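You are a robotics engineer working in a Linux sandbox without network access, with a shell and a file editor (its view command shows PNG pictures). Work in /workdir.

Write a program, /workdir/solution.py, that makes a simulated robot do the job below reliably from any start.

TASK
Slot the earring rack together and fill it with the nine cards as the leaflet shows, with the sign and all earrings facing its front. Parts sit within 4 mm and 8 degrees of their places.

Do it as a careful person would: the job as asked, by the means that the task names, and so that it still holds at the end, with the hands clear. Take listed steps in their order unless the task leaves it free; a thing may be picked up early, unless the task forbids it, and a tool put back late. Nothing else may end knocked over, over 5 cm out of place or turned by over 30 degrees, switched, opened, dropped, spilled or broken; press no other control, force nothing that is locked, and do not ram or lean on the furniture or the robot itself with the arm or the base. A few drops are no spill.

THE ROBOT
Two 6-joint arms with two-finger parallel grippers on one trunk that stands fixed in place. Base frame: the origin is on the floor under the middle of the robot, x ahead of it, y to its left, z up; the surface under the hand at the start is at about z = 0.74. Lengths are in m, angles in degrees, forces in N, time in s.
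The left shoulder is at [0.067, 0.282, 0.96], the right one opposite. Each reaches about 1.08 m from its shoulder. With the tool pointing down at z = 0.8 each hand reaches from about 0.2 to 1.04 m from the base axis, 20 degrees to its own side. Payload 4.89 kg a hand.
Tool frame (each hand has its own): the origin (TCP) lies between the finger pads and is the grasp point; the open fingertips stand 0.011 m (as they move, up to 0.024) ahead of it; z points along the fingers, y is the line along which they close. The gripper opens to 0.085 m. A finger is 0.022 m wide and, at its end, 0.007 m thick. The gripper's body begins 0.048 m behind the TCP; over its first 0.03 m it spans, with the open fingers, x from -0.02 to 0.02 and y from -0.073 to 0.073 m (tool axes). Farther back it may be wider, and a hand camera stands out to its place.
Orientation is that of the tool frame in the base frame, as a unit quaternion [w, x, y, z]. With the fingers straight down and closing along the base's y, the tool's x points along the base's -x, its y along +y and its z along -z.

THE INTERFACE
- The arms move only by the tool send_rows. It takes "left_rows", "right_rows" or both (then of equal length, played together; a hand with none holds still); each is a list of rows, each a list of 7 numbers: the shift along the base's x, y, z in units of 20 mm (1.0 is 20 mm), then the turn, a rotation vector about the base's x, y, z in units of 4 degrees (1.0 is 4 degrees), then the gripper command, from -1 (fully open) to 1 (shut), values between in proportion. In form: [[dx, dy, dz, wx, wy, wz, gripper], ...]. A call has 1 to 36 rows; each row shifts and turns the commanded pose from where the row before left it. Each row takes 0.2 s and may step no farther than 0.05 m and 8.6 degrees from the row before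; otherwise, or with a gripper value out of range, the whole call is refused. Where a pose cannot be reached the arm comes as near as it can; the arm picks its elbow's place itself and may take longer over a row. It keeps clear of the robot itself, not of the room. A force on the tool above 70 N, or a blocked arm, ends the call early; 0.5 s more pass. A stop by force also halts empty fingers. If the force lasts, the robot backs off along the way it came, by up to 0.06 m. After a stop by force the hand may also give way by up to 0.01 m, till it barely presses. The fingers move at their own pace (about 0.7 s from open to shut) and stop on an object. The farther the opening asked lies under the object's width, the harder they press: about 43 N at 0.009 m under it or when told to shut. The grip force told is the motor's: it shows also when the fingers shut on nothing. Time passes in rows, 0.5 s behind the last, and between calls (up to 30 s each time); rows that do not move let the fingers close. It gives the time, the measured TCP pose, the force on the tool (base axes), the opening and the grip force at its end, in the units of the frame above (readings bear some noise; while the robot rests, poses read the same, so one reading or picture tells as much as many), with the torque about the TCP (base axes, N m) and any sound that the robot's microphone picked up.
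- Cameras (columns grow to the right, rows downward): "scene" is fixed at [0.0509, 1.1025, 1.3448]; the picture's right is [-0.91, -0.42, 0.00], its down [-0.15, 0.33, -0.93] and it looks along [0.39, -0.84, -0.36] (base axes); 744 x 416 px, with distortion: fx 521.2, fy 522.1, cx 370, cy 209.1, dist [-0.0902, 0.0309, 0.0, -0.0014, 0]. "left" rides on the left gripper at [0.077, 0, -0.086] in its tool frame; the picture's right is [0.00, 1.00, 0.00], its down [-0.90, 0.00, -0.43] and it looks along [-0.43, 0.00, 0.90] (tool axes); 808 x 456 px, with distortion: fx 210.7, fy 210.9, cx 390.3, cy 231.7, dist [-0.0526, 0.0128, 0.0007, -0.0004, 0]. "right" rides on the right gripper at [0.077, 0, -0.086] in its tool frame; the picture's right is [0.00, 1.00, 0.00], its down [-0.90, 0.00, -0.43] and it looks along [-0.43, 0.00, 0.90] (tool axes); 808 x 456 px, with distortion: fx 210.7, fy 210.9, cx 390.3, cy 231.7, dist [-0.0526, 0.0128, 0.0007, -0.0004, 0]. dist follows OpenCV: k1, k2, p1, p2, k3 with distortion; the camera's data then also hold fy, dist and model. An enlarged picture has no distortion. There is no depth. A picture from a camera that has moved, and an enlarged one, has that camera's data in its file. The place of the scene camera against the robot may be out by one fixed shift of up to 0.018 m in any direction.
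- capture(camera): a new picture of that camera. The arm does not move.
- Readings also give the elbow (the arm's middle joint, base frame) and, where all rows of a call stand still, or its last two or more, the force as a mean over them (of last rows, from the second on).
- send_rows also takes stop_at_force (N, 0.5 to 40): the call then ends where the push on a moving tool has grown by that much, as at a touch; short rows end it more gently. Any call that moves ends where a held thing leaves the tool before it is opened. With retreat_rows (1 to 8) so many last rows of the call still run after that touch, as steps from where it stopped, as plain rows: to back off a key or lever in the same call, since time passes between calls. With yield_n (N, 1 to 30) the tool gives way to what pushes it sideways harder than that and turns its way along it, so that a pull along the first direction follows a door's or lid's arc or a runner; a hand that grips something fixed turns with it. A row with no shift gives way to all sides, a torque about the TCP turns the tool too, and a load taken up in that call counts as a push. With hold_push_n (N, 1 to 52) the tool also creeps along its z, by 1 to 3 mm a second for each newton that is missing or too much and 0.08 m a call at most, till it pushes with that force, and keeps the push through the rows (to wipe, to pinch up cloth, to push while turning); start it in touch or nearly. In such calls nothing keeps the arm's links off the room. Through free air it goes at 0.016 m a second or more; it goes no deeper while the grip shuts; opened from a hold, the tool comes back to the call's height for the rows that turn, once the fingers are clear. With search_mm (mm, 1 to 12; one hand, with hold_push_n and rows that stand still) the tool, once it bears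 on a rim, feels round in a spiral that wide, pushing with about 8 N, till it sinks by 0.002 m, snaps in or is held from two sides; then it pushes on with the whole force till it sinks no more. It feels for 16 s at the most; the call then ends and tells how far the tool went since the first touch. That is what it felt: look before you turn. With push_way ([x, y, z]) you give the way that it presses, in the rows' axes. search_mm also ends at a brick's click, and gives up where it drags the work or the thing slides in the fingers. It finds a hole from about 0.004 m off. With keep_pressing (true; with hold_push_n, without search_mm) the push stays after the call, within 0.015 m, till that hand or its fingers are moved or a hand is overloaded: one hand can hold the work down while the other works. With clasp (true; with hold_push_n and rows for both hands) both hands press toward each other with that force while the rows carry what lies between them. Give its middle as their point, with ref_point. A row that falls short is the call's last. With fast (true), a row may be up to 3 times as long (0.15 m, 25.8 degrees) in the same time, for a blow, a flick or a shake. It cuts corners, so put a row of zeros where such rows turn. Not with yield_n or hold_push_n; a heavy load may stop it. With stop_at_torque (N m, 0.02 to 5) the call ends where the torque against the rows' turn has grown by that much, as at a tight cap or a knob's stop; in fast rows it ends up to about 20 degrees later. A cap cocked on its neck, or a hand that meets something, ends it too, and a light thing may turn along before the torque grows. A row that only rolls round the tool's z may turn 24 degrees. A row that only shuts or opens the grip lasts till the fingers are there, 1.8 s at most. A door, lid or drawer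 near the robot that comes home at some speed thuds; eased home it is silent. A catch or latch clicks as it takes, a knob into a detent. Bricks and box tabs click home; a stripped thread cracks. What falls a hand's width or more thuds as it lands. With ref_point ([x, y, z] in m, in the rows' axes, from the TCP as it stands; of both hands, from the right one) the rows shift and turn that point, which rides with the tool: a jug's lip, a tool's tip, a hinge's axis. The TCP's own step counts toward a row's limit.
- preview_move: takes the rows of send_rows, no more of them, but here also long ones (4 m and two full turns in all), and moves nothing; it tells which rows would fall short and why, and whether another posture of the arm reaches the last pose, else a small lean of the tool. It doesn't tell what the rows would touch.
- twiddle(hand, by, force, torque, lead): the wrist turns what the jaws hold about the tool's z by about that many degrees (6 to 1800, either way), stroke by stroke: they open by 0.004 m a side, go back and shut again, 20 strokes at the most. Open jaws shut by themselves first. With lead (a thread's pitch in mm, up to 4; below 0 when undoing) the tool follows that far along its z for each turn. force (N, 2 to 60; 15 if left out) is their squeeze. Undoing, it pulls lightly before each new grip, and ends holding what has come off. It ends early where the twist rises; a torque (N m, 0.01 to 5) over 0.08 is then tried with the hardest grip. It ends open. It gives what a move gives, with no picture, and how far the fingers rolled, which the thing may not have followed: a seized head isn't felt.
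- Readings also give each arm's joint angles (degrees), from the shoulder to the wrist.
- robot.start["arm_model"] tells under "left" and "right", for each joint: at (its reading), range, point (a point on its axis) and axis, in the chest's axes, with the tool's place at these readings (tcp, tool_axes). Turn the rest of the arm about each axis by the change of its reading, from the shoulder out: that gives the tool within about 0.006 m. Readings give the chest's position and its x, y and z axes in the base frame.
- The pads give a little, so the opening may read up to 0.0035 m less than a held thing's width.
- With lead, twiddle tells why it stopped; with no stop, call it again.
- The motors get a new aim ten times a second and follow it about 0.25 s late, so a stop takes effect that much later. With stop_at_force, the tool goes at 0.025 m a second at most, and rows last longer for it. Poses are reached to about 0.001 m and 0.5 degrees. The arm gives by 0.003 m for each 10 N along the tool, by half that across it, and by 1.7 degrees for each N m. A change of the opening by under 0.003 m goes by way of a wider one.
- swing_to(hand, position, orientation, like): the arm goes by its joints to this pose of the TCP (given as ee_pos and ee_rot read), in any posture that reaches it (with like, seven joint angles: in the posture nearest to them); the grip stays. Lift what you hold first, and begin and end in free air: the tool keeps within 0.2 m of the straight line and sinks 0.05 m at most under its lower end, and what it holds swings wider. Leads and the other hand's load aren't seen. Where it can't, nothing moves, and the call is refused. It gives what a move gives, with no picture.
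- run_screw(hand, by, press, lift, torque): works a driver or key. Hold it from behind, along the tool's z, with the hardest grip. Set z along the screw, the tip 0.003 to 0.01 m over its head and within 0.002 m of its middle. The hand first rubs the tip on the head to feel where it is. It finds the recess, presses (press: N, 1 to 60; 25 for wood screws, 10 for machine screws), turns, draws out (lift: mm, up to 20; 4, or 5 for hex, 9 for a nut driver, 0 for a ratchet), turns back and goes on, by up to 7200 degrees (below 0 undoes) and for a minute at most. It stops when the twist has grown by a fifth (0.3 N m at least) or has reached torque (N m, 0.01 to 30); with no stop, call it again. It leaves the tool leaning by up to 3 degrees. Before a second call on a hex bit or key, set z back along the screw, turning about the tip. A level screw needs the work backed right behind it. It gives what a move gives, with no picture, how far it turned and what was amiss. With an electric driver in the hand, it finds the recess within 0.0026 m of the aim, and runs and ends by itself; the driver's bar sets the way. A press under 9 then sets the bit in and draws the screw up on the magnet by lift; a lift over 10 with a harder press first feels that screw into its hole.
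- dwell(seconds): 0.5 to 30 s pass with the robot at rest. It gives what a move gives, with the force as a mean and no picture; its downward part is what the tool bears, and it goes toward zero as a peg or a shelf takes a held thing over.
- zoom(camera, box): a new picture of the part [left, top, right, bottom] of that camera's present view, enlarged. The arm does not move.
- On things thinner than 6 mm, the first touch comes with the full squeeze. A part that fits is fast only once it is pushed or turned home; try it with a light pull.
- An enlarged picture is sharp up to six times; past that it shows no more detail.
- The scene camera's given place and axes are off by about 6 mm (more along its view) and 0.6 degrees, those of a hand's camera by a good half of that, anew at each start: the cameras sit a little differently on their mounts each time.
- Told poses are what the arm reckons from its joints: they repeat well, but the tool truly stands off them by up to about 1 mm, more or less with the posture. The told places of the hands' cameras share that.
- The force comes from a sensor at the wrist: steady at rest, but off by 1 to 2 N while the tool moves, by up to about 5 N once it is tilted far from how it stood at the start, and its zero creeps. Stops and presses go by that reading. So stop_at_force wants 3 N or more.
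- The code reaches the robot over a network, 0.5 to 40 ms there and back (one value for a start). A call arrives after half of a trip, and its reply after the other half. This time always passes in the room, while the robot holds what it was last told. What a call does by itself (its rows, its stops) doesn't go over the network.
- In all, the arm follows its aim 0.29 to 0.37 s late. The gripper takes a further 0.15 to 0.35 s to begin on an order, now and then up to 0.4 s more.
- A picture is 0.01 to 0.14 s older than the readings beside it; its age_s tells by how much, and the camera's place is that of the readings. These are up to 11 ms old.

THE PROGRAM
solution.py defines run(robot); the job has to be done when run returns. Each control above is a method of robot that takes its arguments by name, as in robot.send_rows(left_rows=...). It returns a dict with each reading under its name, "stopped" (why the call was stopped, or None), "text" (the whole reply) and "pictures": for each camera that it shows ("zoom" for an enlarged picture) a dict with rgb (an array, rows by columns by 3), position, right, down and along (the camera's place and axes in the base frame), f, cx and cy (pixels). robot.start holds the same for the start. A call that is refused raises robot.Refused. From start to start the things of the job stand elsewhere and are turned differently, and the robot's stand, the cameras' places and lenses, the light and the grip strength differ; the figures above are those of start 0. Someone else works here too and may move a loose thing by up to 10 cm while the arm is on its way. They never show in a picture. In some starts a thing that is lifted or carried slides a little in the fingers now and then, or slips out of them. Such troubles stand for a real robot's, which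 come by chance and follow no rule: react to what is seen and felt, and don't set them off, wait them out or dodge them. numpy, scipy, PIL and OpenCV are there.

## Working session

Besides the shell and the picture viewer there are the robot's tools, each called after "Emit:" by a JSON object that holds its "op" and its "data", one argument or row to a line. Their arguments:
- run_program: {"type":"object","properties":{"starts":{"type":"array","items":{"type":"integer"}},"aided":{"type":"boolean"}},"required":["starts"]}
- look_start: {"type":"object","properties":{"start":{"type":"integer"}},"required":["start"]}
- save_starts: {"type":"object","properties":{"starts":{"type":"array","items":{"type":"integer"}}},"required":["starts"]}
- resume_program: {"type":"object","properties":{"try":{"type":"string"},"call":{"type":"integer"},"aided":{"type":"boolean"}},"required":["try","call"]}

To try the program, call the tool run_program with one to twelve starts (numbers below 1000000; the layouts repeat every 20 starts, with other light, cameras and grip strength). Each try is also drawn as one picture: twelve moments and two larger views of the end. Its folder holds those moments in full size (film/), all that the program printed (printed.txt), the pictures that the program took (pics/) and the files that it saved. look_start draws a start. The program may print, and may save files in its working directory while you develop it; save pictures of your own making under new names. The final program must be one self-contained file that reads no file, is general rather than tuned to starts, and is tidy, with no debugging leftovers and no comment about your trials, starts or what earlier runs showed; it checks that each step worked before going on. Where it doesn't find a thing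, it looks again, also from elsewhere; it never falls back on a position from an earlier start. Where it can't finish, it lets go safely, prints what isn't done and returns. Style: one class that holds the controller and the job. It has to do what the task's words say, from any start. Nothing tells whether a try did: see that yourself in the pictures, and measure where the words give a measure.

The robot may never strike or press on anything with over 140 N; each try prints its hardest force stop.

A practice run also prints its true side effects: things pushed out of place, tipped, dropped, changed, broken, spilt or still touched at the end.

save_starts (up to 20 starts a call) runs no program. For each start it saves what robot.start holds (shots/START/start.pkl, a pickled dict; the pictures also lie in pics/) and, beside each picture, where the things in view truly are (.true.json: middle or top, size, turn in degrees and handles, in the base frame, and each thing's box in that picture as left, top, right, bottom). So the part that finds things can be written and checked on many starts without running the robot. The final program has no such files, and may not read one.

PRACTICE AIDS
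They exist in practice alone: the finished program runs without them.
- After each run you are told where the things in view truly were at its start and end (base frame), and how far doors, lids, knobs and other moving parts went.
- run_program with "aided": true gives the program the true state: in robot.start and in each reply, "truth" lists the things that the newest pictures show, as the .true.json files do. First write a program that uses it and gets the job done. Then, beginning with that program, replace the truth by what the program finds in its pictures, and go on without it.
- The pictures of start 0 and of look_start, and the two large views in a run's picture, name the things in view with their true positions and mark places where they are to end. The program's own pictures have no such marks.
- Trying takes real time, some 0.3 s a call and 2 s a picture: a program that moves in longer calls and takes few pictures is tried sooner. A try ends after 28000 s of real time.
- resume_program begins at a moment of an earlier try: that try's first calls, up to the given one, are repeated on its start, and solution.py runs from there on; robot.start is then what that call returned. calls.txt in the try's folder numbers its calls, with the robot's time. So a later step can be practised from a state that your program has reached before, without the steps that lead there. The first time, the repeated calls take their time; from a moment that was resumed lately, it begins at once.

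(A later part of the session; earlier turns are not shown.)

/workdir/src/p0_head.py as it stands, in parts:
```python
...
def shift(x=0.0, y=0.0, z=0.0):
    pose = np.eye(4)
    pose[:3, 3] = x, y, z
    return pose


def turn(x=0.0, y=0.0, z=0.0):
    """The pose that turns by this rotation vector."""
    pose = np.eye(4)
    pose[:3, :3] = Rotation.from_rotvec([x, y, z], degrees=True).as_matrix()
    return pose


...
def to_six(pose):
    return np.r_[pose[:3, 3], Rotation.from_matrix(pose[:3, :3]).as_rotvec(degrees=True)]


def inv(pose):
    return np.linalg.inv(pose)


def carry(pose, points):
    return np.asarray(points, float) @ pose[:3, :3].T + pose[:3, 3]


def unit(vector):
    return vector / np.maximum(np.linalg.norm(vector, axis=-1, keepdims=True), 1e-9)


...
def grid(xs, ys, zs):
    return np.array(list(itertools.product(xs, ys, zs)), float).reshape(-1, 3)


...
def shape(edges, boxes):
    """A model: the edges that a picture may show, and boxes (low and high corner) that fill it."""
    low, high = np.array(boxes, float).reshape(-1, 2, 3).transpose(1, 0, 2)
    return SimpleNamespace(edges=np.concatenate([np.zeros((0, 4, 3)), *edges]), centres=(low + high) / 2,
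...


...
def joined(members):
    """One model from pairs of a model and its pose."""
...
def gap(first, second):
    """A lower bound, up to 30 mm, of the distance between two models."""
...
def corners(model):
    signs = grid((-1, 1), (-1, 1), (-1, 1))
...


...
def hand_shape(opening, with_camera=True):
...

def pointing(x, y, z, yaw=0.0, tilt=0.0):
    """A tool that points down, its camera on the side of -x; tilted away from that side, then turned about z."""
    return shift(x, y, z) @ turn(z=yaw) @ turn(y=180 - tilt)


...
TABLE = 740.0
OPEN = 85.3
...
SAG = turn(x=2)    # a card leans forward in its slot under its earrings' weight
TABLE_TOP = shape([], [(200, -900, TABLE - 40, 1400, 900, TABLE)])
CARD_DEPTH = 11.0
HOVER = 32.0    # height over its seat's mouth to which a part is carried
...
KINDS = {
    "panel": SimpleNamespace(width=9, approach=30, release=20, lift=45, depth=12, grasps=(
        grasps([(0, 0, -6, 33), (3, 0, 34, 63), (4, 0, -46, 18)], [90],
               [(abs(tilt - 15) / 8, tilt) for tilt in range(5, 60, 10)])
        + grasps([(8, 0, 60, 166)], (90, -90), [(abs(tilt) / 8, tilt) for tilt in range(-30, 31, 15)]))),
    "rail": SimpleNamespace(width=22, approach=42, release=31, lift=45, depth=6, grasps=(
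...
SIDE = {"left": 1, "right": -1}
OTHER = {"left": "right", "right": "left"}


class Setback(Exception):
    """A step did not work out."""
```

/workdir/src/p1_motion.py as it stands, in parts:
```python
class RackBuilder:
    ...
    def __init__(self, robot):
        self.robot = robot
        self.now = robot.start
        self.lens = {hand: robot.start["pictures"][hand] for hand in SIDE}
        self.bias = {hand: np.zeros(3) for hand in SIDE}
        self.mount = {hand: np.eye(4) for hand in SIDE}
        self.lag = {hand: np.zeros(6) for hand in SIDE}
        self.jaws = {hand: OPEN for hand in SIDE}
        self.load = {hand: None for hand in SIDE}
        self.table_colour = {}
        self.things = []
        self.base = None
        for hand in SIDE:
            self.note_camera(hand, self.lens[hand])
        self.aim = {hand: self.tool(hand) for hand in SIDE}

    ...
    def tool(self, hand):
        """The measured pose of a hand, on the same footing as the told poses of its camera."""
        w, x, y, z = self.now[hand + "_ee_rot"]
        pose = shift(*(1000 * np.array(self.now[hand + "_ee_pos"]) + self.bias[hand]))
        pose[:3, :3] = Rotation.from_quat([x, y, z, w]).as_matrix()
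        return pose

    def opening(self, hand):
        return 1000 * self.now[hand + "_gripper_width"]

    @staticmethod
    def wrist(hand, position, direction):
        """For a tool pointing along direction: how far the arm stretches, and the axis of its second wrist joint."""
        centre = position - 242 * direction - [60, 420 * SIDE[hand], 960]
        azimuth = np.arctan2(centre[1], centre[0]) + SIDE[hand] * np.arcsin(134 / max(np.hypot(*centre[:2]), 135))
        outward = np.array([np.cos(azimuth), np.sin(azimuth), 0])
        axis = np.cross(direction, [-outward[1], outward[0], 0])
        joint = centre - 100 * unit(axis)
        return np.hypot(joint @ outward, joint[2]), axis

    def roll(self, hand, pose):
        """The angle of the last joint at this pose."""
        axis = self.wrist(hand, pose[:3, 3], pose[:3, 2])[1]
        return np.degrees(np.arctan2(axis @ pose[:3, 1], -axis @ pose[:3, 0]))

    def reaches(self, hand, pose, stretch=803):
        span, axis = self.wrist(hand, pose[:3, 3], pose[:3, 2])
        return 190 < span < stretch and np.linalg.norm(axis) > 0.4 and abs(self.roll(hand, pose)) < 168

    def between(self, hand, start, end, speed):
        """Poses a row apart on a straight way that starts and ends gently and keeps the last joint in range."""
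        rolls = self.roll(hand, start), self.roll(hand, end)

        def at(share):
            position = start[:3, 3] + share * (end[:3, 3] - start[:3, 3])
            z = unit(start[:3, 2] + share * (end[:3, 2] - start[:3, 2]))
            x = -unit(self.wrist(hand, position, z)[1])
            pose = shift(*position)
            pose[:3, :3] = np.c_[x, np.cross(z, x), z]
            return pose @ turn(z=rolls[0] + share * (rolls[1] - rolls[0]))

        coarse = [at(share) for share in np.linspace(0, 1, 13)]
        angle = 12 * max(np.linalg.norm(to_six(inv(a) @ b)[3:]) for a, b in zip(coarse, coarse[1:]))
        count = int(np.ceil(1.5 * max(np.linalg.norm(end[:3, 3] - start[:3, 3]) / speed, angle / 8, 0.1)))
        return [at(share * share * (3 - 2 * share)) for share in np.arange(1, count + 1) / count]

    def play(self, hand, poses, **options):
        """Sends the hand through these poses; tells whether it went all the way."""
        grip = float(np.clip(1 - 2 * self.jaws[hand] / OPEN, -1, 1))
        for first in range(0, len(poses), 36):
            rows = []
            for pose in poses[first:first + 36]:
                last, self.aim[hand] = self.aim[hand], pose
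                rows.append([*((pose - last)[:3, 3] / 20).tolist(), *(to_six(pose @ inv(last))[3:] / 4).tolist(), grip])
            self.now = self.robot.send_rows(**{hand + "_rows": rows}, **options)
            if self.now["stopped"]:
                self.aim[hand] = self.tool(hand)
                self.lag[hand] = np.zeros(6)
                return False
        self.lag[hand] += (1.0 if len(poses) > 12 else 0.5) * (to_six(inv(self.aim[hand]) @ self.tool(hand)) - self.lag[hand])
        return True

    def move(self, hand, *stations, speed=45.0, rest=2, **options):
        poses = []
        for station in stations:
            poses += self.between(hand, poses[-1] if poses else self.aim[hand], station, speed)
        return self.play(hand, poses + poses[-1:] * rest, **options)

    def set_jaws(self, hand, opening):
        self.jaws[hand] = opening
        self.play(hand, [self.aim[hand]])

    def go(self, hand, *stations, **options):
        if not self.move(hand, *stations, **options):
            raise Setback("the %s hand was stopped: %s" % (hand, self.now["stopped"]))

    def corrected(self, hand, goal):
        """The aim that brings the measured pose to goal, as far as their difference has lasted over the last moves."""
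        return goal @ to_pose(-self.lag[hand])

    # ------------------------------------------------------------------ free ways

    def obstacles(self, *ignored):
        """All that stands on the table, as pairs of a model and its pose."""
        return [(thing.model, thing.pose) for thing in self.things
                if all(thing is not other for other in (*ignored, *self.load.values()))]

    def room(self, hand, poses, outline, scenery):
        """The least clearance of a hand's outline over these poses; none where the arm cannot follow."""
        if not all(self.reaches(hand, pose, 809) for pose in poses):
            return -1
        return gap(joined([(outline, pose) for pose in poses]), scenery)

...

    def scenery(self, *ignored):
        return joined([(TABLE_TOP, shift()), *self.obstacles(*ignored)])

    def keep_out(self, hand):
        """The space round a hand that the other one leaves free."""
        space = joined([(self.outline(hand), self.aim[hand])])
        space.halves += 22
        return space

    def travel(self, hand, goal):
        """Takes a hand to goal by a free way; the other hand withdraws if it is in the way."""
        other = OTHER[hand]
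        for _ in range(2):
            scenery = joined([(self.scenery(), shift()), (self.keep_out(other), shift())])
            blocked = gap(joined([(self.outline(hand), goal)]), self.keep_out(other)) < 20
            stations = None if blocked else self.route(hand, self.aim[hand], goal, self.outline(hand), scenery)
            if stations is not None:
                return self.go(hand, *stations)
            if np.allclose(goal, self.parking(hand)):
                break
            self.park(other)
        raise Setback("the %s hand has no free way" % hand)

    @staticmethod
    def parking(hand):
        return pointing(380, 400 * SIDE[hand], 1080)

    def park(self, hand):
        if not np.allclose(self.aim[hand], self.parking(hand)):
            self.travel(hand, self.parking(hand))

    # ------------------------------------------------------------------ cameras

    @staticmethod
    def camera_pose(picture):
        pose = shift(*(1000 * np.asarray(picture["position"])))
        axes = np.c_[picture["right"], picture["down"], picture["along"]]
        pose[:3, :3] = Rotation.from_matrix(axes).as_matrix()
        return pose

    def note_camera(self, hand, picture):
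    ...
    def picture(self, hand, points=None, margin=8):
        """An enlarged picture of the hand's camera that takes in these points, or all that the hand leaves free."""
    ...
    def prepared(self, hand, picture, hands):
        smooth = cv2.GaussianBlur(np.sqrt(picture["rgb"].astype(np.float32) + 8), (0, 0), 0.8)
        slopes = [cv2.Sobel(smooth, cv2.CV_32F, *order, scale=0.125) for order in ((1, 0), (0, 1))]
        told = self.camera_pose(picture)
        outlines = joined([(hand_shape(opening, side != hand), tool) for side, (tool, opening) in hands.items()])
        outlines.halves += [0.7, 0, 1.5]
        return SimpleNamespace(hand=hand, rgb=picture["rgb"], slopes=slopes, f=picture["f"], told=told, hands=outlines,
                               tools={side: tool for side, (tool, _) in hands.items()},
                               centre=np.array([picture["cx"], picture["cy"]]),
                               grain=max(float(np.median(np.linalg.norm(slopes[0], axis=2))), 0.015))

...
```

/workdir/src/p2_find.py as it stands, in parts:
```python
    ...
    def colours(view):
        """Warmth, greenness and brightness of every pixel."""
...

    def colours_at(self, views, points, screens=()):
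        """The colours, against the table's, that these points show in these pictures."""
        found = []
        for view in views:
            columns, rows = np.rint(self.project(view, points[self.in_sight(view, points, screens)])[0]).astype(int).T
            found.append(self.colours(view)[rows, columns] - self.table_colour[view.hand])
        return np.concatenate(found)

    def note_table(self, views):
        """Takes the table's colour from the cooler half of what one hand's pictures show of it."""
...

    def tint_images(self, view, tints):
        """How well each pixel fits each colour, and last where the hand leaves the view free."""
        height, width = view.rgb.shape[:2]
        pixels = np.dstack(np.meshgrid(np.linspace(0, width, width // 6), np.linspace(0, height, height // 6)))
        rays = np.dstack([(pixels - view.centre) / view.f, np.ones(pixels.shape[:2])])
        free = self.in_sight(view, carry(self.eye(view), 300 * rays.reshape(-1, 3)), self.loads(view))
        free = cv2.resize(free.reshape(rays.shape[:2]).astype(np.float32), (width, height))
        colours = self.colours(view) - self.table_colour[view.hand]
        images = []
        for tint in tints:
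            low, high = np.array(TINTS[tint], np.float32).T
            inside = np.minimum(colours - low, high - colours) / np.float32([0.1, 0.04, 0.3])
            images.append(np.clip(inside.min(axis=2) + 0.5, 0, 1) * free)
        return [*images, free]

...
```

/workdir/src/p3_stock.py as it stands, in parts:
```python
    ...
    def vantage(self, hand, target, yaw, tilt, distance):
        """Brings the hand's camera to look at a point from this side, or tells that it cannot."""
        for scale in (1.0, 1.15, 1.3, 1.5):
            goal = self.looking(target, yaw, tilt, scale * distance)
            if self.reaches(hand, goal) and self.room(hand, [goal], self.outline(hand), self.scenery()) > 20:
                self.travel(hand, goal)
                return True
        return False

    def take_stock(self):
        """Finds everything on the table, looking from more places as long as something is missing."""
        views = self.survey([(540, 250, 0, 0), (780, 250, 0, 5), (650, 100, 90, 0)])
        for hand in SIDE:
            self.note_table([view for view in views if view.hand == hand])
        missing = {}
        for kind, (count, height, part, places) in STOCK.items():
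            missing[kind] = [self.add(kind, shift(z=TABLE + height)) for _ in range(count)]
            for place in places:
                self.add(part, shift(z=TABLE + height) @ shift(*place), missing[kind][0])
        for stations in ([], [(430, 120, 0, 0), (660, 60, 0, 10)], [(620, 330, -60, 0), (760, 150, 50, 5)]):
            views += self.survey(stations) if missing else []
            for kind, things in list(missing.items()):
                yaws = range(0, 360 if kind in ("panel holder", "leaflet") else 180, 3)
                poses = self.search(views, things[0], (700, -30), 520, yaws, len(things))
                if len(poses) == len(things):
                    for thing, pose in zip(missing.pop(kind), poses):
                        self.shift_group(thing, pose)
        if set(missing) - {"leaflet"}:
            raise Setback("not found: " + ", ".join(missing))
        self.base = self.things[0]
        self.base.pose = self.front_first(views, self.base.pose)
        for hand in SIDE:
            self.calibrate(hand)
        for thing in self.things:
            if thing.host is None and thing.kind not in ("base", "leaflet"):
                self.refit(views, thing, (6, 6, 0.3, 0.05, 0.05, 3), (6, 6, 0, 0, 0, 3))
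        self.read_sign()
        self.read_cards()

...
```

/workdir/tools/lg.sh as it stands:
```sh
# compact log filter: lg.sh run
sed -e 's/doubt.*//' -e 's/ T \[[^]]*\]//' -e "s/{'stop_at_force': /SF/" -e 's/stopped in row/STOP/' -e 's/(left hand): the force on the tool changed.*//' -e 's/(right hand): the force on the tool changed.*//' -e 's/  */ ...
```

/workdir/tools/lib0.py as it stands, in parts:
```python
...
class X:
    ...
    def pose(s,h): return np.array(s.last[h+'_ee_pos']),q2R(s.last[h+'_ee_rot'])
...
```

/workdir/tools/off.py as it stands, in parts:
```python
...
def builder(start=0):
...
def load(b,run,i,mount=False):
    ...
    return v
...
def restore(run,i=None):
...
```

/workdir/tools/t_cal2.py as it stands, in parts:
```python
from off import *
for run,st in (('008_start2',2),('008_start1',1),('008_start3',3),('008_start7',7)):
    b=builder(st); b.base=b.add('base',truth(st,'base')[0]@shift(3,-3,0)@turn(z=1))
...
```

View /workdir/view/a.jpg

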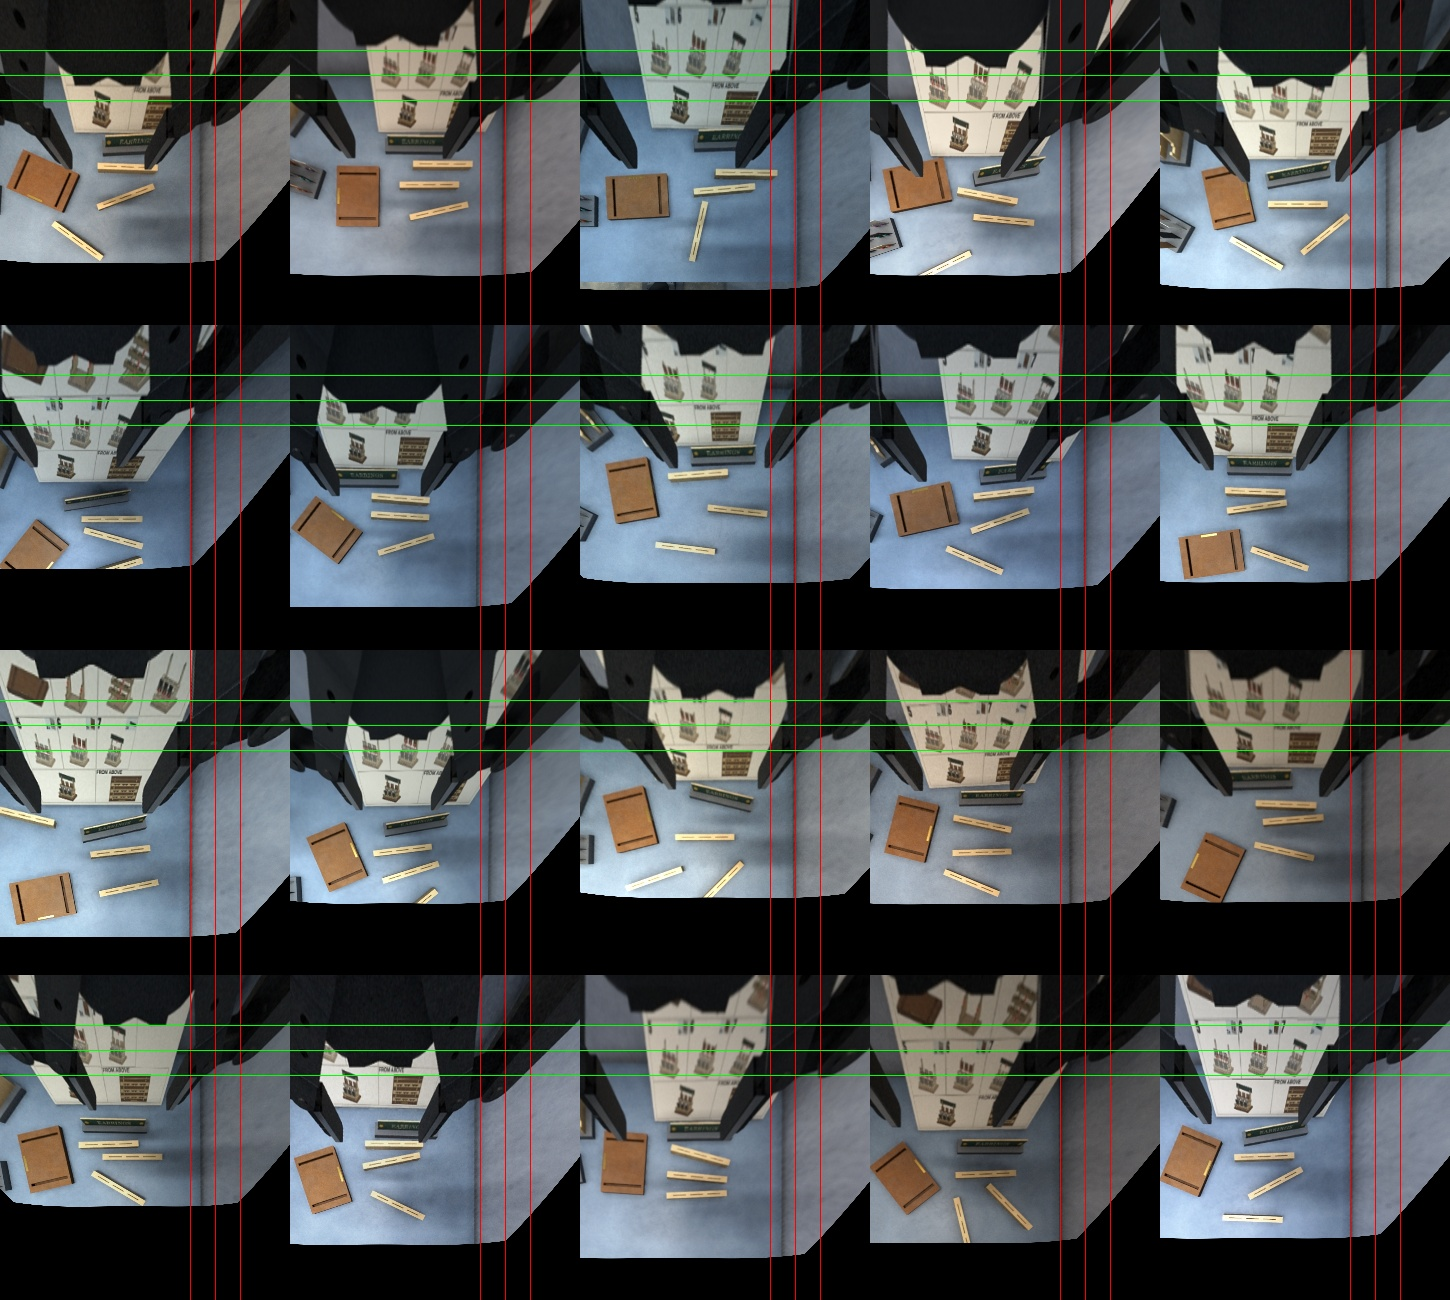

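```bash
cd /workdir/tools && cat > t_wall.py <<'E'
from off import *
runs=[f'009_start{s}' for s in (0,2,4,6,7,8,9,10,11,12,13,14)]+['008_start1','008_start3','008_start5']
im=np.full((660,1000,3),255,np.uint8)
for k,run in enumerate(runs):
    b=builder(int(run.split('start')[1])); V=[load(b,run,i) for i in range(1,7)]
    for h in SIDE: b.note_table([v for v in V if v.hand==h])
    C={id(v):b.colours(v) for v in V}; b.colours=lambda v:C[id(v)]
    out=[]
    for a,(rng,line) in enumerate(((np.arange(-500,-850,-5),lambda t:grid(range(350,720,10),[t],[TABLE])),(np.arange(950,1400,5),lambda t:grid([t],range(0,400,10),[TABLE])))):
        prof=[]
        for t in rng:
            c=b.colours_at(V,line(t)); prof.append(np.median(c[:,2]) if len(c) else 0)
        prof=np.array(prof)
        pts=np.c_[30+a*450+5*np.arange(len(prof)),20+40*k-60*prof].astype(np.int32)
        cv2.polylines(im,[pts],False,(0,0,0),1,cv2.LINE_AA); cv2.putText(im,run[9:],(2,25+40*k),0,.5,(0,0,255))
        dip=np.minimum(prof[:-8],prof[8:])-prof[4:-4]; out+=[rng[4+dip.argmax()],round(dip.max(),2)]
    print(run,*out)
cv2.imwrite('/workdir/view/a.jpg',im)
E
python3 t_wall.py
```

```text
009_start0 -640 0.39 1095 0.31
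009_start2 -710 0.39 1095 0.35
009_start4 -745 0.33 990 0.27
009_start6 -590 0.42 1040 0.36
009_start7 -695 0.39 1145 0.29
009_start8 -695 0.37 1105 0.27
009_start9 -595 0.36 1095 0.27
009_start10 -600 0.44 995 0.39
009_start11 -635 0.35 995 0.42
009_start12 -695 0.32 1090 0.28
009_start13 -640 0.38 1085 0.31
009_start14 -645 0.42 1150 0.26
008_start1 -690 0.36 1095 0.21
008_start3 -645 0.39 995 0.37
008_start5 -600 0.46 995 0.34
```

View /workdir/view/a.jpg

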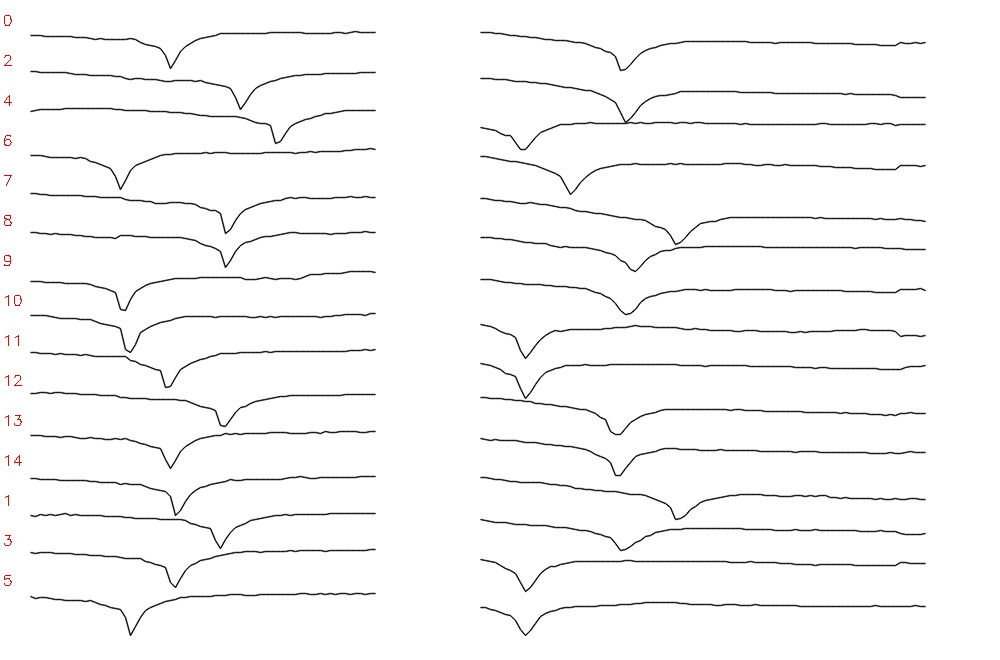

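```bash
cd /workdir && cat runs/009_start*/log.txt | grep -o ' w[0-9.]* ' | sort | uniq -c | sort -k2.2 -n | awk '{printf "%s:%s ",$2,$1}'; echo; cat runs/009_start*/log.txt runs/008_start*/log.txt | grep VERIFY | sed 's/.*VERIFY//' | tr -d '[]' | awk '{n=NF; m=$(n-6); bad=(m<0.5)||($(n-3)>1.5)||($(n-3)<-1.5)||($(n-1)>1.5)||($(n-1)<-1.5)||($(n-2)>2.5)||($(n-2)<-2.5); t++; if(bad)print} END{print t}'; cat runs/009_start*/log.txt | grep LOAD | sed 's/.*LOAD//' | tr -d '[]' | awk '{n=NF; m=$(n-6); bad=(m<0.6)||($(n-3)>2.5)||($(n-3)<-2.5)||($(n-1)>1.5)||($(n-1)<-1.5); t++; if(bad)print} END{print t}'
```

```text
w14.0:1 w23.5:1 w29.7:1 w41.5:1 w85.2:1 w14.1:2 w20.4:2 w24.4:2 w29.5:2 w29.6:2 w31.7:2 w9.1:2 w17.2:3 w20.5:3 w29.9:3 w31.2:3 w31.4:3 w41.6:3 w41.9:3 w42.0:3 w42.5:3 w10.9:4 w19.9:4 w20.0:4 w20.1:4 w30.0:5 w42.4:6 w9.2:6 w16.7:8 w30.4:8 w31.3:8 w0.0:10 w8.9:10 w10.7:11 w8.7:16 w10.8:18 w4.0:19 w16.8:24 w1.1:45 w22.0:46 w1.2:48 w22.1:50 w8.8:71 w1.3:86 
 black card 0.78 -0.45  0.06  3.18 -1.17  0.41 -0.28
 black card 0.81 -0.12  0.14  1.74 -0.61 -0.84  0.18
 white card 0.74  0.03 -0.05  1.91  0.03 -0.2  -0.24
 white card 0.8  0.43 -0.06  1.98 -0.12 -0.84 -0.05
 brown card 0.81 -0.61  0.15  1.52 -0.23 -0.95  0.19
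 white card 0.89  0.58 -0.01  1.73 -0.12 -0.26 -0.21
 white card 0.9  0.62  0.09  9.52 -1.55 -0.14 -0.05
 black card 0.79  0.12 -0.08 -1.6   0.1  -0.06  0.17
70
 black card 0.58  0.01  0.2  -1.34  0.05 -0.13  0.12
 white card 0.97 -1.53  0.14  3.64  0.14  3.53  0.03
 panel 0.94 -0.24 -0.14  0.88  0.06  3.67  0.02
 panel 0.52 -1.24  0.13  6.14 -0.04  5.38  0.03
 panel 0.94  4.19 -0.19  8.78  0.16  0.09  0.1 
71
```

```bash
cd /workdir && python3 - <<'E'
import re
p='src/p0_head.py'; s=open(p).read()
s=s.replace('''TABLE_TOP = shape([], [(200, -900, TABLE - 40, 1400, 900, TABLE)])
''','')
s=s.replace('''OTHER = {"left": "right", "right": "left"}
''','''OTHER = {"left": "right", "right": "left"}
SHOULDER = {hand: np.array([60, 420 * side, 960]) for hand, side in SIDE.items()}
UPPER_ARM, FOREARM = 425.0, 392.0
''')
s=s.replace('''def pointing(''','''def corner_shape(ahead, right):
    """The table and the two walls behind it."""
    return shape([], [(200, -900, TABLE - 40, 1400, 900, TABLE), (ahead, -900, 0, 1400, 900, 2000),
                      (-900, -1400, 0, 1400, right, 2000)])


def pointing(''',1)
open(p,'w').write(s)

p='src/p1_motion.py'; s=open(p).read()
a=s.index('    @staticmethod\n    def wrist'); b=s.index('    def between')
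s=s[:a]+'''    @staticmethod
    def posture(hand, position, direction):
        """How the arm stands for a tool that points along direction: its wrist's joints, from the shoulder."""
        centre = position - 242 * direction - SHOULDER[hand]
        azimuth = np.arctan2(centre[1], centre[0]) + SIDE[hand] * np.arcsin(134 / max(np.hypot(*centre[:2]), 135))
        outward = np.array([np.cos(azimuth), np.sin(azimuth), 0])
        inward = SIDE[hand] * np.array([outward[1], -outward[0], 0])
        axis = SIDE[hand] * np.cross(inward, direction)
        centre = centre - 134 * inward
        joint = centre - 100 * unit(axis)
        return SimpleNamespace(centre=centre, joint=joint, axis=axis, inward=inward, span=np.linalg.norm(joint))

    def arm_shape(self, hand, pose):
        """Boxes round the links of the arm whose hand is at this pose."""
        arm = self.posture(hand, pose[:3, 3], pose[:3, 2])
        along = (UPPER_ARM ** 2 - FOREARM ** 2 + arm.span ** 2) / (2 * arm.span)
        aside = SIDE[hand] * np.cross(arm.inward, unit(arm.joint)) * np.sqrt(max(UPPER_ARM ** 2 - along ** 2, 0))
        elbow = along * unit(arm.joint) + aside
        starts = np.array([np.zeros(3), elbow, elbow, arm.joint, arm.joint])
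        ends = np.array([elbow, elbow + unit(arm.joint - elbow), arm.joint, arm.joint + [0, 0, 1], arm.centre])
        offsets, widths, radii = np.array([(138, 62, 62), (38, 100, 62), (7, 50, 50), (38, 96, 48), (134, 48, 50)]).T
        ways, across = unit(ends - starts), np.tile(arm.inward, (5, 1))
        return SimpleNamespace(edges=np.zeros((0, 4, 3)), axes=np.stack([ways, across, np.cross(ways, across)], axis=1),
                               centres=SHOULDER[hand] + (starts + ends) / 2 + offsets[:, None] * across,
                               halves=np.c_[np.linalg.norm(ends - starts, axis=1) / 2 + radii, widths, radii])

    def roll(self, hand, pose):
        """The angle of the last joint at this pose."""
        axis = self.posture(hand, pose[:3, 3], pose[:3, 2]).axis
        return np.degrees(np.arctan2(axis @ pose[:3, 1], -axis @ pose[:3, 0]))

    def reaches(self, hand, pose, stretch=803):
        arm = self.posture(hand, pose[:3, 3], pose[:3, 2])
        return 190 < arm.span < stretch and np.linalg.norm(arm.axis) > 0.4 and abs(self.roll(hand, pose)) < 168

'''+s[b:]
s=s.replace('self.wrist(hand, position, z)[1]','self.posture(hand, position, z).axis')
open(p,'w').write(s)
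E
cd tools && cat > t_arm.py <<'E'
from off import *
for i in (0,5,14):
    s=pickle.load(open(f'/workdir/shots/{i}/start.pkl','rb')); b=builder(i)
    for h in SIDE:
        A=b.arm_shape(h,b.tool(h)); print(i,h,b.tool(h)[:3,3],b.tool(h)[:3,2],A.centres[1],np.array(s[h+'_elbow'])*1000, round(b.roll(h,b.tool(h)),1), s[h+'_joint angles'][-1])
b,v=restore('009_start6',26); pose=shift(z=-25)@b.aim['right']; A=b.arm_shape('right',pose)
print(A.centres)
for t in b.things:
    g=[gap(NS(centres=A.centres[k:k+1],halves=A.halves[k:k+1],axes=A.axes[k:k+1]),joined([(t.model,t.pose)])) for k in range(5)]
    if min(g)<30: print(t.name,np.array(g))
b,v=restore('009_start10'); A=b.arm_shape('right',b.aim['right']); print(b.aim['right'][:3,3],corners(A).reshape(5,8,3).min(1)[:,1])
E
python3 t_arm.py
```

```text
0 left [ 616.2   313.41 1084.11] [ 0. -0. -1.] [ 124.26  385.19 1380.39] [ 121.2  416.  1380.9] 2.9 -2.9
0 right [ 573.19 -273.94  985.4 ] [ 0.  0. -1.] [ 115.5  -380.69 1381.11] [ 115.  -412.1 1381. ] 1.3 1.3
5 left [ 562.2   257.31 1034.1 ] [ 0.  0. -1.] [  91.93  380.13 1383.53] [  93.   411.  1384.1] -3.1 3.1
5 right [ 657.91 -146.54 1003.21] [ 0.  0. -1.] [ 214.15 -345.96 1351.  ] [ 222.  -376.  1351.1] 12.8 12.8
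14 left [391.53 609.21 986.32] [ 0. -0. -1.] [  20.79  313.06 1370.91] [  -3.   332.2 1371.2] 50.4 -50.5
14 right [ 633.88 -303.44 1024.28] [ 0.  0. -1.] [ 154.92 -384.88 1374.49] [ 154.  -416.1 1375. ] -1.7 -1.6
[[ 139.28 -192.99 1039.88]
 [ 357.91 -158.91 1119.61]
 [ 527.26  -75.29 1060.37]
 [ 660.79   58.95 1001.47]
 [ 642.33  163.92 1019.83]]
panel [30.   30.   30.    7.93 -5.69]
[ 238.09 -189.46 1172.12] [-524.56 -642.98 -619.46 -459.29 -337.83]
```

```bash
cd /workdir/tools && for r in $(grep -l 'VERIFY white card 0.9 \[ 0.62' ../runs/00[89]*/log.txt); do echo $r; sh lg.sh $(basename $(dirname $r)) | grep -B22 'VERIFY white card 0.9 \[0.62' | cut -c1-170; done; for r in $(grep -l 'LOAD panel 0.52' ../runs/00[89]*/log.txt); do echo $r; sh lg.sh $(basename $(dirname $r)) | grep -B8 -A32 'LOAD panel 0.52' | grep -v second_view| cut -c1-170; done
```

```text
../runs/009_start13/log.txt
[201 t460] play l 6 SF5} err [0.79 0.33 0.19 -0.05 -0.06 0.07] F [0.2 0.6 0.6] w1.2 
[201 t460] held [-0.6 -2.75 0.57] 0
[202 t460] fit refit v [68] m0.85 moved [0.21 -0.01 -0.45 -0.1 -0.08 -0.07] 
[203 t460] fit second_view v [69] m0.82 moved [0.53 -0.1 0.12 -0.01 0.01 -0. ] 
[203 t460] fit <genexpr> v [68, 69] m0.97 moved [-0.47 -0.05 0.48 -0.12 0.05 0.18] 
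[203 t460] fit <genexpr> v [68, 69] m0.97 moved [-0.47 -0.05 0.48 -0.12 0.05 0.18] 
[203 t460] LOAD white card 0.97 [-0.47 -0.05 0.48 -0.12 0.05 0.18]
[204 t462] play l 4 err [1.05 -0.8 0.19 -0.12 0.06 0.06] F [0.1 0.6 1.2] w1.2 
[204 t462] held [-1.03 -2.92 0.31] 0
[204 t462] error [-0.41 -0.9 14.25 -0.08 0.11 0.13]
[205 t464] play l 3 err [0.24 -0.42 0.53 -0.08 0.11 -0.01] F [0.3 0.5 0.3] w1.2 
[205 t464] held [-1.25 -2.46 0.51] 0
[205 t464] error [0.53 -0.14 13.04 -0.08 0.11 0.13]
[206 t467] play l 12 SF6} err [0.23 -0.44 -3.17 -0.06 0.23 -0.01] F [0.4 0.6 1.7] w1.2 STOP 12 
[206 t467] held [-0.92 -3.42 0.59] 0
[206 t467] pressed [0.35 -0.15 -0.04 -0.1 0.22 0.13]
[207 t468] play l 1 err [0.07 -0.12 0. -0.4 -0.41 0.11] F [0.4 0.6 0.4] w10.8 
[207 t468] held [-0.89 -4.57 0.68] 3
[208 t470] TRUTH white earring card [620. -10. 845.] -14.0 3
[209 t470] fit second_view v [70] m0.78 moved [0.5 0.05 -0.26 -0.03 0.02 -0.01] 
[209 t470] fit <genexpr> v [70] m0.76 moved [0.62 -0.08 0.86 0.2 0.05 -0.04] 
[209 t470] fit <genexpr> v [70] m0.90 moved [0.62 0.09 9.52 -1.55 -0.14 -0.05] 
[209 t470] VERIFY white card 0.9 [0.62 0.09 9.52 -1.55 -0.14 -0.05]
../runs/009_start8/log.txt
[73 t199] TRUTH stepped side panel [674. -155. 873.] 102.0 5
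[74 t199] fit refit v [27] m0.93 moved [0.63 0.87 0.05 0.06 0.01 0.21] 
[75 t202] play l 6 SF5} err [0.37 -0.46 0.24 -0.06 -0.25 -0.13] F [0.5 -0.4 0.3] w8.8 
[75 t202] TRUTH stepped side panel [673. -156. 852.] 102.0 5
[76 t202] fit refit v [28] m0.93 moved [0.09 -0.03 -0.09 -0.02 0.02 0.01] 
[77 t202] fit <genexpr> v [28, 29] m0.32 moved [0.48 0. -0.62 -0.14 -0.15 0.15] 
[77 t202] fit <genexpr> v [28, 29] m0.52 moved [-1.24 0.13 6.14 -0.04 5.38 0.03] 
[77 t202] LOAD panel 0.52 [-1.24 0.13 6.14 -0.04 5.38 0.03]
[78 t204] play l 3 err [-0.01 0.17 0.98 -0.08 0.17 -0.07] F [0.2 -0.5 0.6] w9.1 
[78 t204] held [-0.7 -0.06 -9.1 ] 1
[78 t204] error [-0.75 0.36 14.97 -0.38 0.01 -0.05]
[79 t206] play l 14 SF6} err [-4.54 -0.59 -12.59 -0.37 -0.33 -0.03] F [0.3 -0.3 1.6] w8.8 STOP 7 
[79 t206] held [-0.78 -0.53 -8.95] 0
[79 t206] pressed [-0.37 0.44 9.81 0.13 0.3 0.01]
[80 t209] play l 23 SF11} err [-4.43 -0.55 -13.08 -0.03 0.11 -0.11] F [-0.5 -0.8 1.8] w8.8 STOP 13 
[80 t209] held [-0.77 -0.68 -8.92] 0
[80 t209] pressed [-0.37 0.42 9.78 0.01 0.29 0.13]
[81 t211] play l 23 SF11} err [-4.34 -0.85 -13.11 -0.09 -0.01 0.13] F [-0.5 -0.8 2.6] w8.8 STOP 11 
[81 t211] held [-0.2 -0.93 -8.92] 0
[81 t211] pressed [-0.17 0.47 9.78 0.03 0.42 0.04]
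[82 t211] fit refit v [30] m0.93 moved [-0.1 -0.29 -0.05 -0.03 0.03 0.07] 
[83 t211] fit <genexpr> v [30, 31] m0.55 moved [-0.21 -0.07 0.12 0.12 0.26 -0.19] 
[83 t211] fit <genexpr> v [30, 31] m0.94 moved [4.19 -0.19 8.78 0.16 0.09 0.1 ] 
[83 t211] LOAD panel 0.94 [4.19 -0.19 8.78 0.16 0.09 0.1 ]
[84 t213] play l 1 err [0.01 -0.1 0.15 0. 0. 0. ] F [-0.4 -0.6 0.6] w20.0 
[84 t213] held [-1.4 -0.01 0.93] 0
[85 t215] TRUTH stepped side panel [680. -154. 846.] 103.0 0
[86 t215] fit <genexpr> v [32] m0.89 moved [0.13 0.16 0.21 -0.01 -0.07 -0.02] 
[86 t215] fit <genexpr> v [32] m0.89 moved [0.13 0.16 0.21 -0.01 -0.07 -0.02] 
[86 t215] VERIFY panel 0.89 [0.13 0.16 0.21 -0.01 -0.07 -0.02]
[86 t215] PLAN rail [717.49 -365.18 739.86] right tip [0. 0. 7.] z [0. 0. -1.] x [-1. 0. -0.] seat [0. -48. 25.]
[88 t220] fit refit v [33] m0.79 moved [0.06 -0.31 0.83 0. -0.01 -0.05] 
[89 t223] play r 12 SF7} err [0.12 1.47 -0.74 0.65 0.04 0.34] F [0.1 0.4 0.7] w42.4 
[91 t227] play r 6 err [-0.05 1.25 -0.94 0.65 0.04 0.34] F [-0.1 0.3 -0.5] w22.1 
[91 t227] held [-1.1 0.01 0.46] 0
[91 t227] SETBACK the left hand has no free way
[91 t227] SETBACK the left hand has no free way
[91 t227] SETBACK the left hand has no free way
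```

```bash
cd /workdir && python3 - <<'E'
p='src/p1_motion.py'; s=open(p).read()
a=s.index('    def play('); b=s.index('    def corrected')
s=s[:a]+'''    def play(self, hand, poses, **options):
        """Sends the hand through these poses; tells whether it went all the way."""
        grip = float(np.clip(1 - 2 * self.jaws[hand] / OPEN, -1, 1))
        for first in range(0, len(poses), 36):
            rows = []
            for pose in poses[first:first + 36]:
                last, self.aim[hand] = self.aim[hand], pose
                rows.append([*((pose - last)[:3, 3] / 20).tolist(), *(to_six(pose @ inv(last))[3:] / 4).tolist(), grip])
            self.now = self.robot.send_rows(**{hand + "_rows": rows}, **options)
            if self.now["stopped"]:
                self.aim[hand], self.lag[hand] = self.tool(hand), np.zeros(6)
            self.check_loads()
            if self.now["stopped"]:
                return False
        miss = to_six(inv(self.aim[hand]) @ self.tool(hand))
        if np.abs(miss).max() > 7:
            return False
        self.lag[hand] += (1.0 if len(poses) > 12 else 0.5) * (miss - self.lag[hand])
        return True

    def check_loads(self):
        """Notices a part that has left the fingers."""
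        for hand, part in self.load.items():
            if part is not None and self.opening(hand) < 0.4 * KINDS[part.kind].width:
                part.pose, self.load[hand] = self.tool(hand) @ part.held, None
                self.astray.append((hand, part))
                raise Setback("the %s slipped out of the fingers" % part.name)

    def move(self, hand, *stations, speed=45.0, rest=2, **options):
        poses = []
        for station in stations:
            poses += self.between(hand, poses[-1] if poses else self.aim[hand], station, speed)
        return self.play(hand, poses + poses[-1:] * rest, **options)

    def follow(self, hand, poses):
        if not self.play(hand, poses):
            raise Setback("the %s hand was held up: %s" % (hand, self.now["stopped"] or "it fell short"))

    def go(self, hand, goal, speed=45.0):
        self.follow(hand, self.between(hand, self.aim[hand], goal, speed))

    def set_jaws(self, hand, opening):
        self.jaws[hand] = opening
        self.play(hand, [self.aim[hand]])

'''+s[b:]
a=s.index('    def room('); b=s.index('    # ------------------------------------------------------------------ cameras')
s=s[:a]+'''    def scenery(self, *ignored):
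        return joined([(self.corner, shift()), *self.obstacles(*ignored)])

    def outline(self, hand):
        """The hand with what it holds."""
        part = self.load[hand]
        if part is None:
            return hand_shape(self.jaws[hand])
        return joined([(hand_shape(KINDS[part.kind].width), shift()), (part.model, part.held)])

    def swept(self, hand, poses, outline):
        """An arm and its hand's outline at all these poses."""
        return joined([(outline, pose) for pose in poses] + [(self.arm_shape(hand, pose), shift()) for pose in poses])

    def room(self, hand, poses, outline, scenery):
        """The least clearance of an arm over these poses; none at all where it cannot follow them."""
        if not all(self.reaches(hand, pose, 816) for pose in poses):
            return -np.inf
        return gap(self.swept(hand, poses, outline), scenery)

    def keep_out(self, hand):
        """The space round an arm that the other one leaves free."""
        space = self.swept(hand, [self.aim[hand], shift(z=-45) @ self.aim[hand]], self.outline(hand))
        space.halves += 12
        return space

    def climb(self, hand, pose, outline, scenery):
        """Poses a row apart that lead up from pose, drawing in where the arm gets short or the room tight."""
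        margin = min(self.room(hand, [pose], outline, scenery) - 0.3, 6)
        inward = np.degrees(np.arctan2(*(SHOULDER[hand] - pose[:3, 3])[1::-1]))
        steps = [np.array([0, 0, 15])] + [carry(turn(z=inward + swing), step) for step in ([6, 0, 15], [13, 0, 12], [18, 0, 4])
                                          for swing in (0, 35, -35, 70, -70)]
        poses = [pose]
        while poses[-1][2, 3] < 1190:
            stretch = max(self.posture(hand, poses[-1][:3, 3], pose[:3, 2]).span, 803)
            trials = ([shift(*(share * step)) @ poses[-1] for share in (0.5, 1)] for step in steps)
            way = next((way for way in trials if self.reaches(hand, way[1], stretch)
                        and self.room(hand, way, outline, scenery) > margin), None)
            if way is None:
                break
            poses.append(way[1])
        return poses

    def route(self, hand, start, goal, outline, scenery):
        """Poses a row apart along the lowest free way up, across and down again; None if there is none."""
        ascents = [self.climb(hand, pose, outline, scenery) for pose in (start, goal)]
        for margin, height in itertools.product((18, 7), np.arange(min(start[2, 3], goal[2, 3]), 1220, 30)):
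            up, down = (poses[:1 + sum(pose[2, 3] < height for pose in poses)] for poses in ascents)
            if self.room(hand, [up[-1], *self.between(hand, up[-1], down[-1], 24)], outline, scenery) > margin:
                return up + self.between(hand, up[-1], down[-1], 2.5 * margin) + down[::-1] + [goal]
        return None

    def pass_by(self, hand, goal):
        """Takes a hand to goal by a free way past the other arm; tells whether there is one."""
        if np.allclose(self.aim[hand], goal):
            return True
        other = self.keep_out(OTHER[hand])
        if self.room(hand, [goal], self.outline(hand), other) < 20:
            return False
        poses = self.route(hand, self.aim[hand], goal, self.outline(hand), joined([(self.scenery(), shift()), (other, shift())]))
        if poses:
            self.follow(hand, poses)
        return bool(poses)

    def make_way(self, hand, goal):
        """Takes a hand to goal, if need be after the arms have withdrawn; tells whether there is a way."""
        for idle in (OTHER[hand], hand, OTHER[hand]):
            if self.pass_by(hand, goal):
                return True
            self.pass_by(idle, self.parking(idle))
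        return self.pass_by(hand, goal)

    def travel(self, hand, goal):
        if not self.make_way(hand, goal):
            raise Setback("the %s hand has no free way" % hand)

    @staticmethod
    def parking(hand):
        return pointing(350, 350 * SIDE[hand], 1100)

    def park(self, hand):
        self.travel(hand, self.parking(hand))

'''+s[b:]
s=s.replace('''        self.things = []
''','''        self.corner = corner_shape(930, -560)
        self.things = []
        self.astray = []
''')
s=s.replace('''        outlines = joined([(hand_shape(opening, side != hand), tool) for side, (tool, opening) in hands.items()])
''','''        outlines = joined([(hand_shape(opening, side != hand), tool) for side, (tool, opening) in hands.items()]
                          + [(self.arm_shape(OTHER[hand], hands[OTHER[hand]][0]), shift())])
''')
open(p,'w').write(s)

p='src/p2_find.py'; s=open(p).read()
s=s.replace('''    def tint_images(''','''    def wall(self, views, lines):
        """Of these lines on the table, from near to far, a point of the one along which it meets a wall."""
        shades = [self.colours_at(views, line)[:, 2] for line in lines]
        profile = np.array([np.median(shade) if len(shade) > 5 else np.nan for shade in shades])
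        crease = np.nan_to_num(np.minimum(profile[:-8], profile[8:]) - profile[4:-4])
        return lines[3 + crease.argmax() if crease.max() > 0.1 else 0][0]

    def tint_images(''')
s=s.replace('''    @staticmethod
    def colours(view):
        """Warmth, greenness and brightness of every pixel."""
        red, green, blue = np.log(cv2.GaussianBlur(view.rgb.astype(np.float32), (0, 0), 0.7) + 6).transpose(2, 0, 1)
        return np.dstack([red - blue, green - (red + blue) / 2, green])

''','')
s=s.replace('self.colours(view)','view.colours')
open(p,'w').write(s)
p='src/p1_motion.py'; s=open(p).read()
s=s.replace('''        told = self.camera_pose(picture)
        outlines''','''        red, green, blue = np.log(cv2.GaussianBlur(picture["rgb"].astype(np.float32), (0, 0), 0.7) + 6).transpose(2, 0, 1)
        told = self.camera_pose(picture)
        outlines''')
s=s.replace('''                               centre=np.array(''','''                               colours=np.dstack([red - blue, green - (red + blue) / 2, green]),
                               centre=np.array(''')
open(p,'w').write(s)

p='src/p3_stock.py'; s=open(p).read()
s=s.replace('''            if self.reaches(hand, goal) and self.room(hand, [goal], self.outline(hand), self.scenery()) > 20:
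                self.travel(hand, goal)
                return True
''','''            if self.reaches(hand, goal) and self.room(hand, [goal], self.outline(hand), self.scenery()) > 20:
                return self.make_way(hand, goal)
''')
s=s.replace('''        missing = {}
''','''        ahead = self.wall(views, [grid([x], range(0, 400, 10), [TABLE]) for x in range(930, 1300, 5)])[0]
        right = self.wall(views, [grid(range(350, 720, 10), [y], [TABLE]) for y in range(-545, -850, -5)])[1]
        self.corner = corner_shape(ahead, right)
        missing = {}
''')
open(p,'w').write(s)
E
grep -n "self.go(\|self.move(\|wrist" src/p*.py
```

```text
src/p1_motion.py:36:        """How the arm stands for a tool that points along direction: its wrist's joints, from the shoulder."""
src/p4_job.py:15:            stretch = self.wrist(hand, pose[:3, 3], pose[:3, 2])[0]
src/p4_job.py:40:        if not self.move(hand, shift(z=kind.lift - 6) @ aim, aim, speed=7, rest=1, stop_at_force=7):
src/p4_job.py:41:            self.go(hand, shift(z=kind.lift) @ goal)
src/p4_job.py:47:        self.go(hand, shift(z=kind.lift) @ self.aim[hand], speed=12, rest=0)
src/p4_job.py:107:            self.move(hand, self.corrected(hand, above(10)), speed=10, stop_at_force=5)
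src/p4_job.py:111:                self.move(hand, self.corrected(hand, above(height, aside)), speed=8)
src/p4_job.py:132:        self.go(hand, shift(z=kind.depth + HOVER) @ self.aim[hand], speed=15)
```

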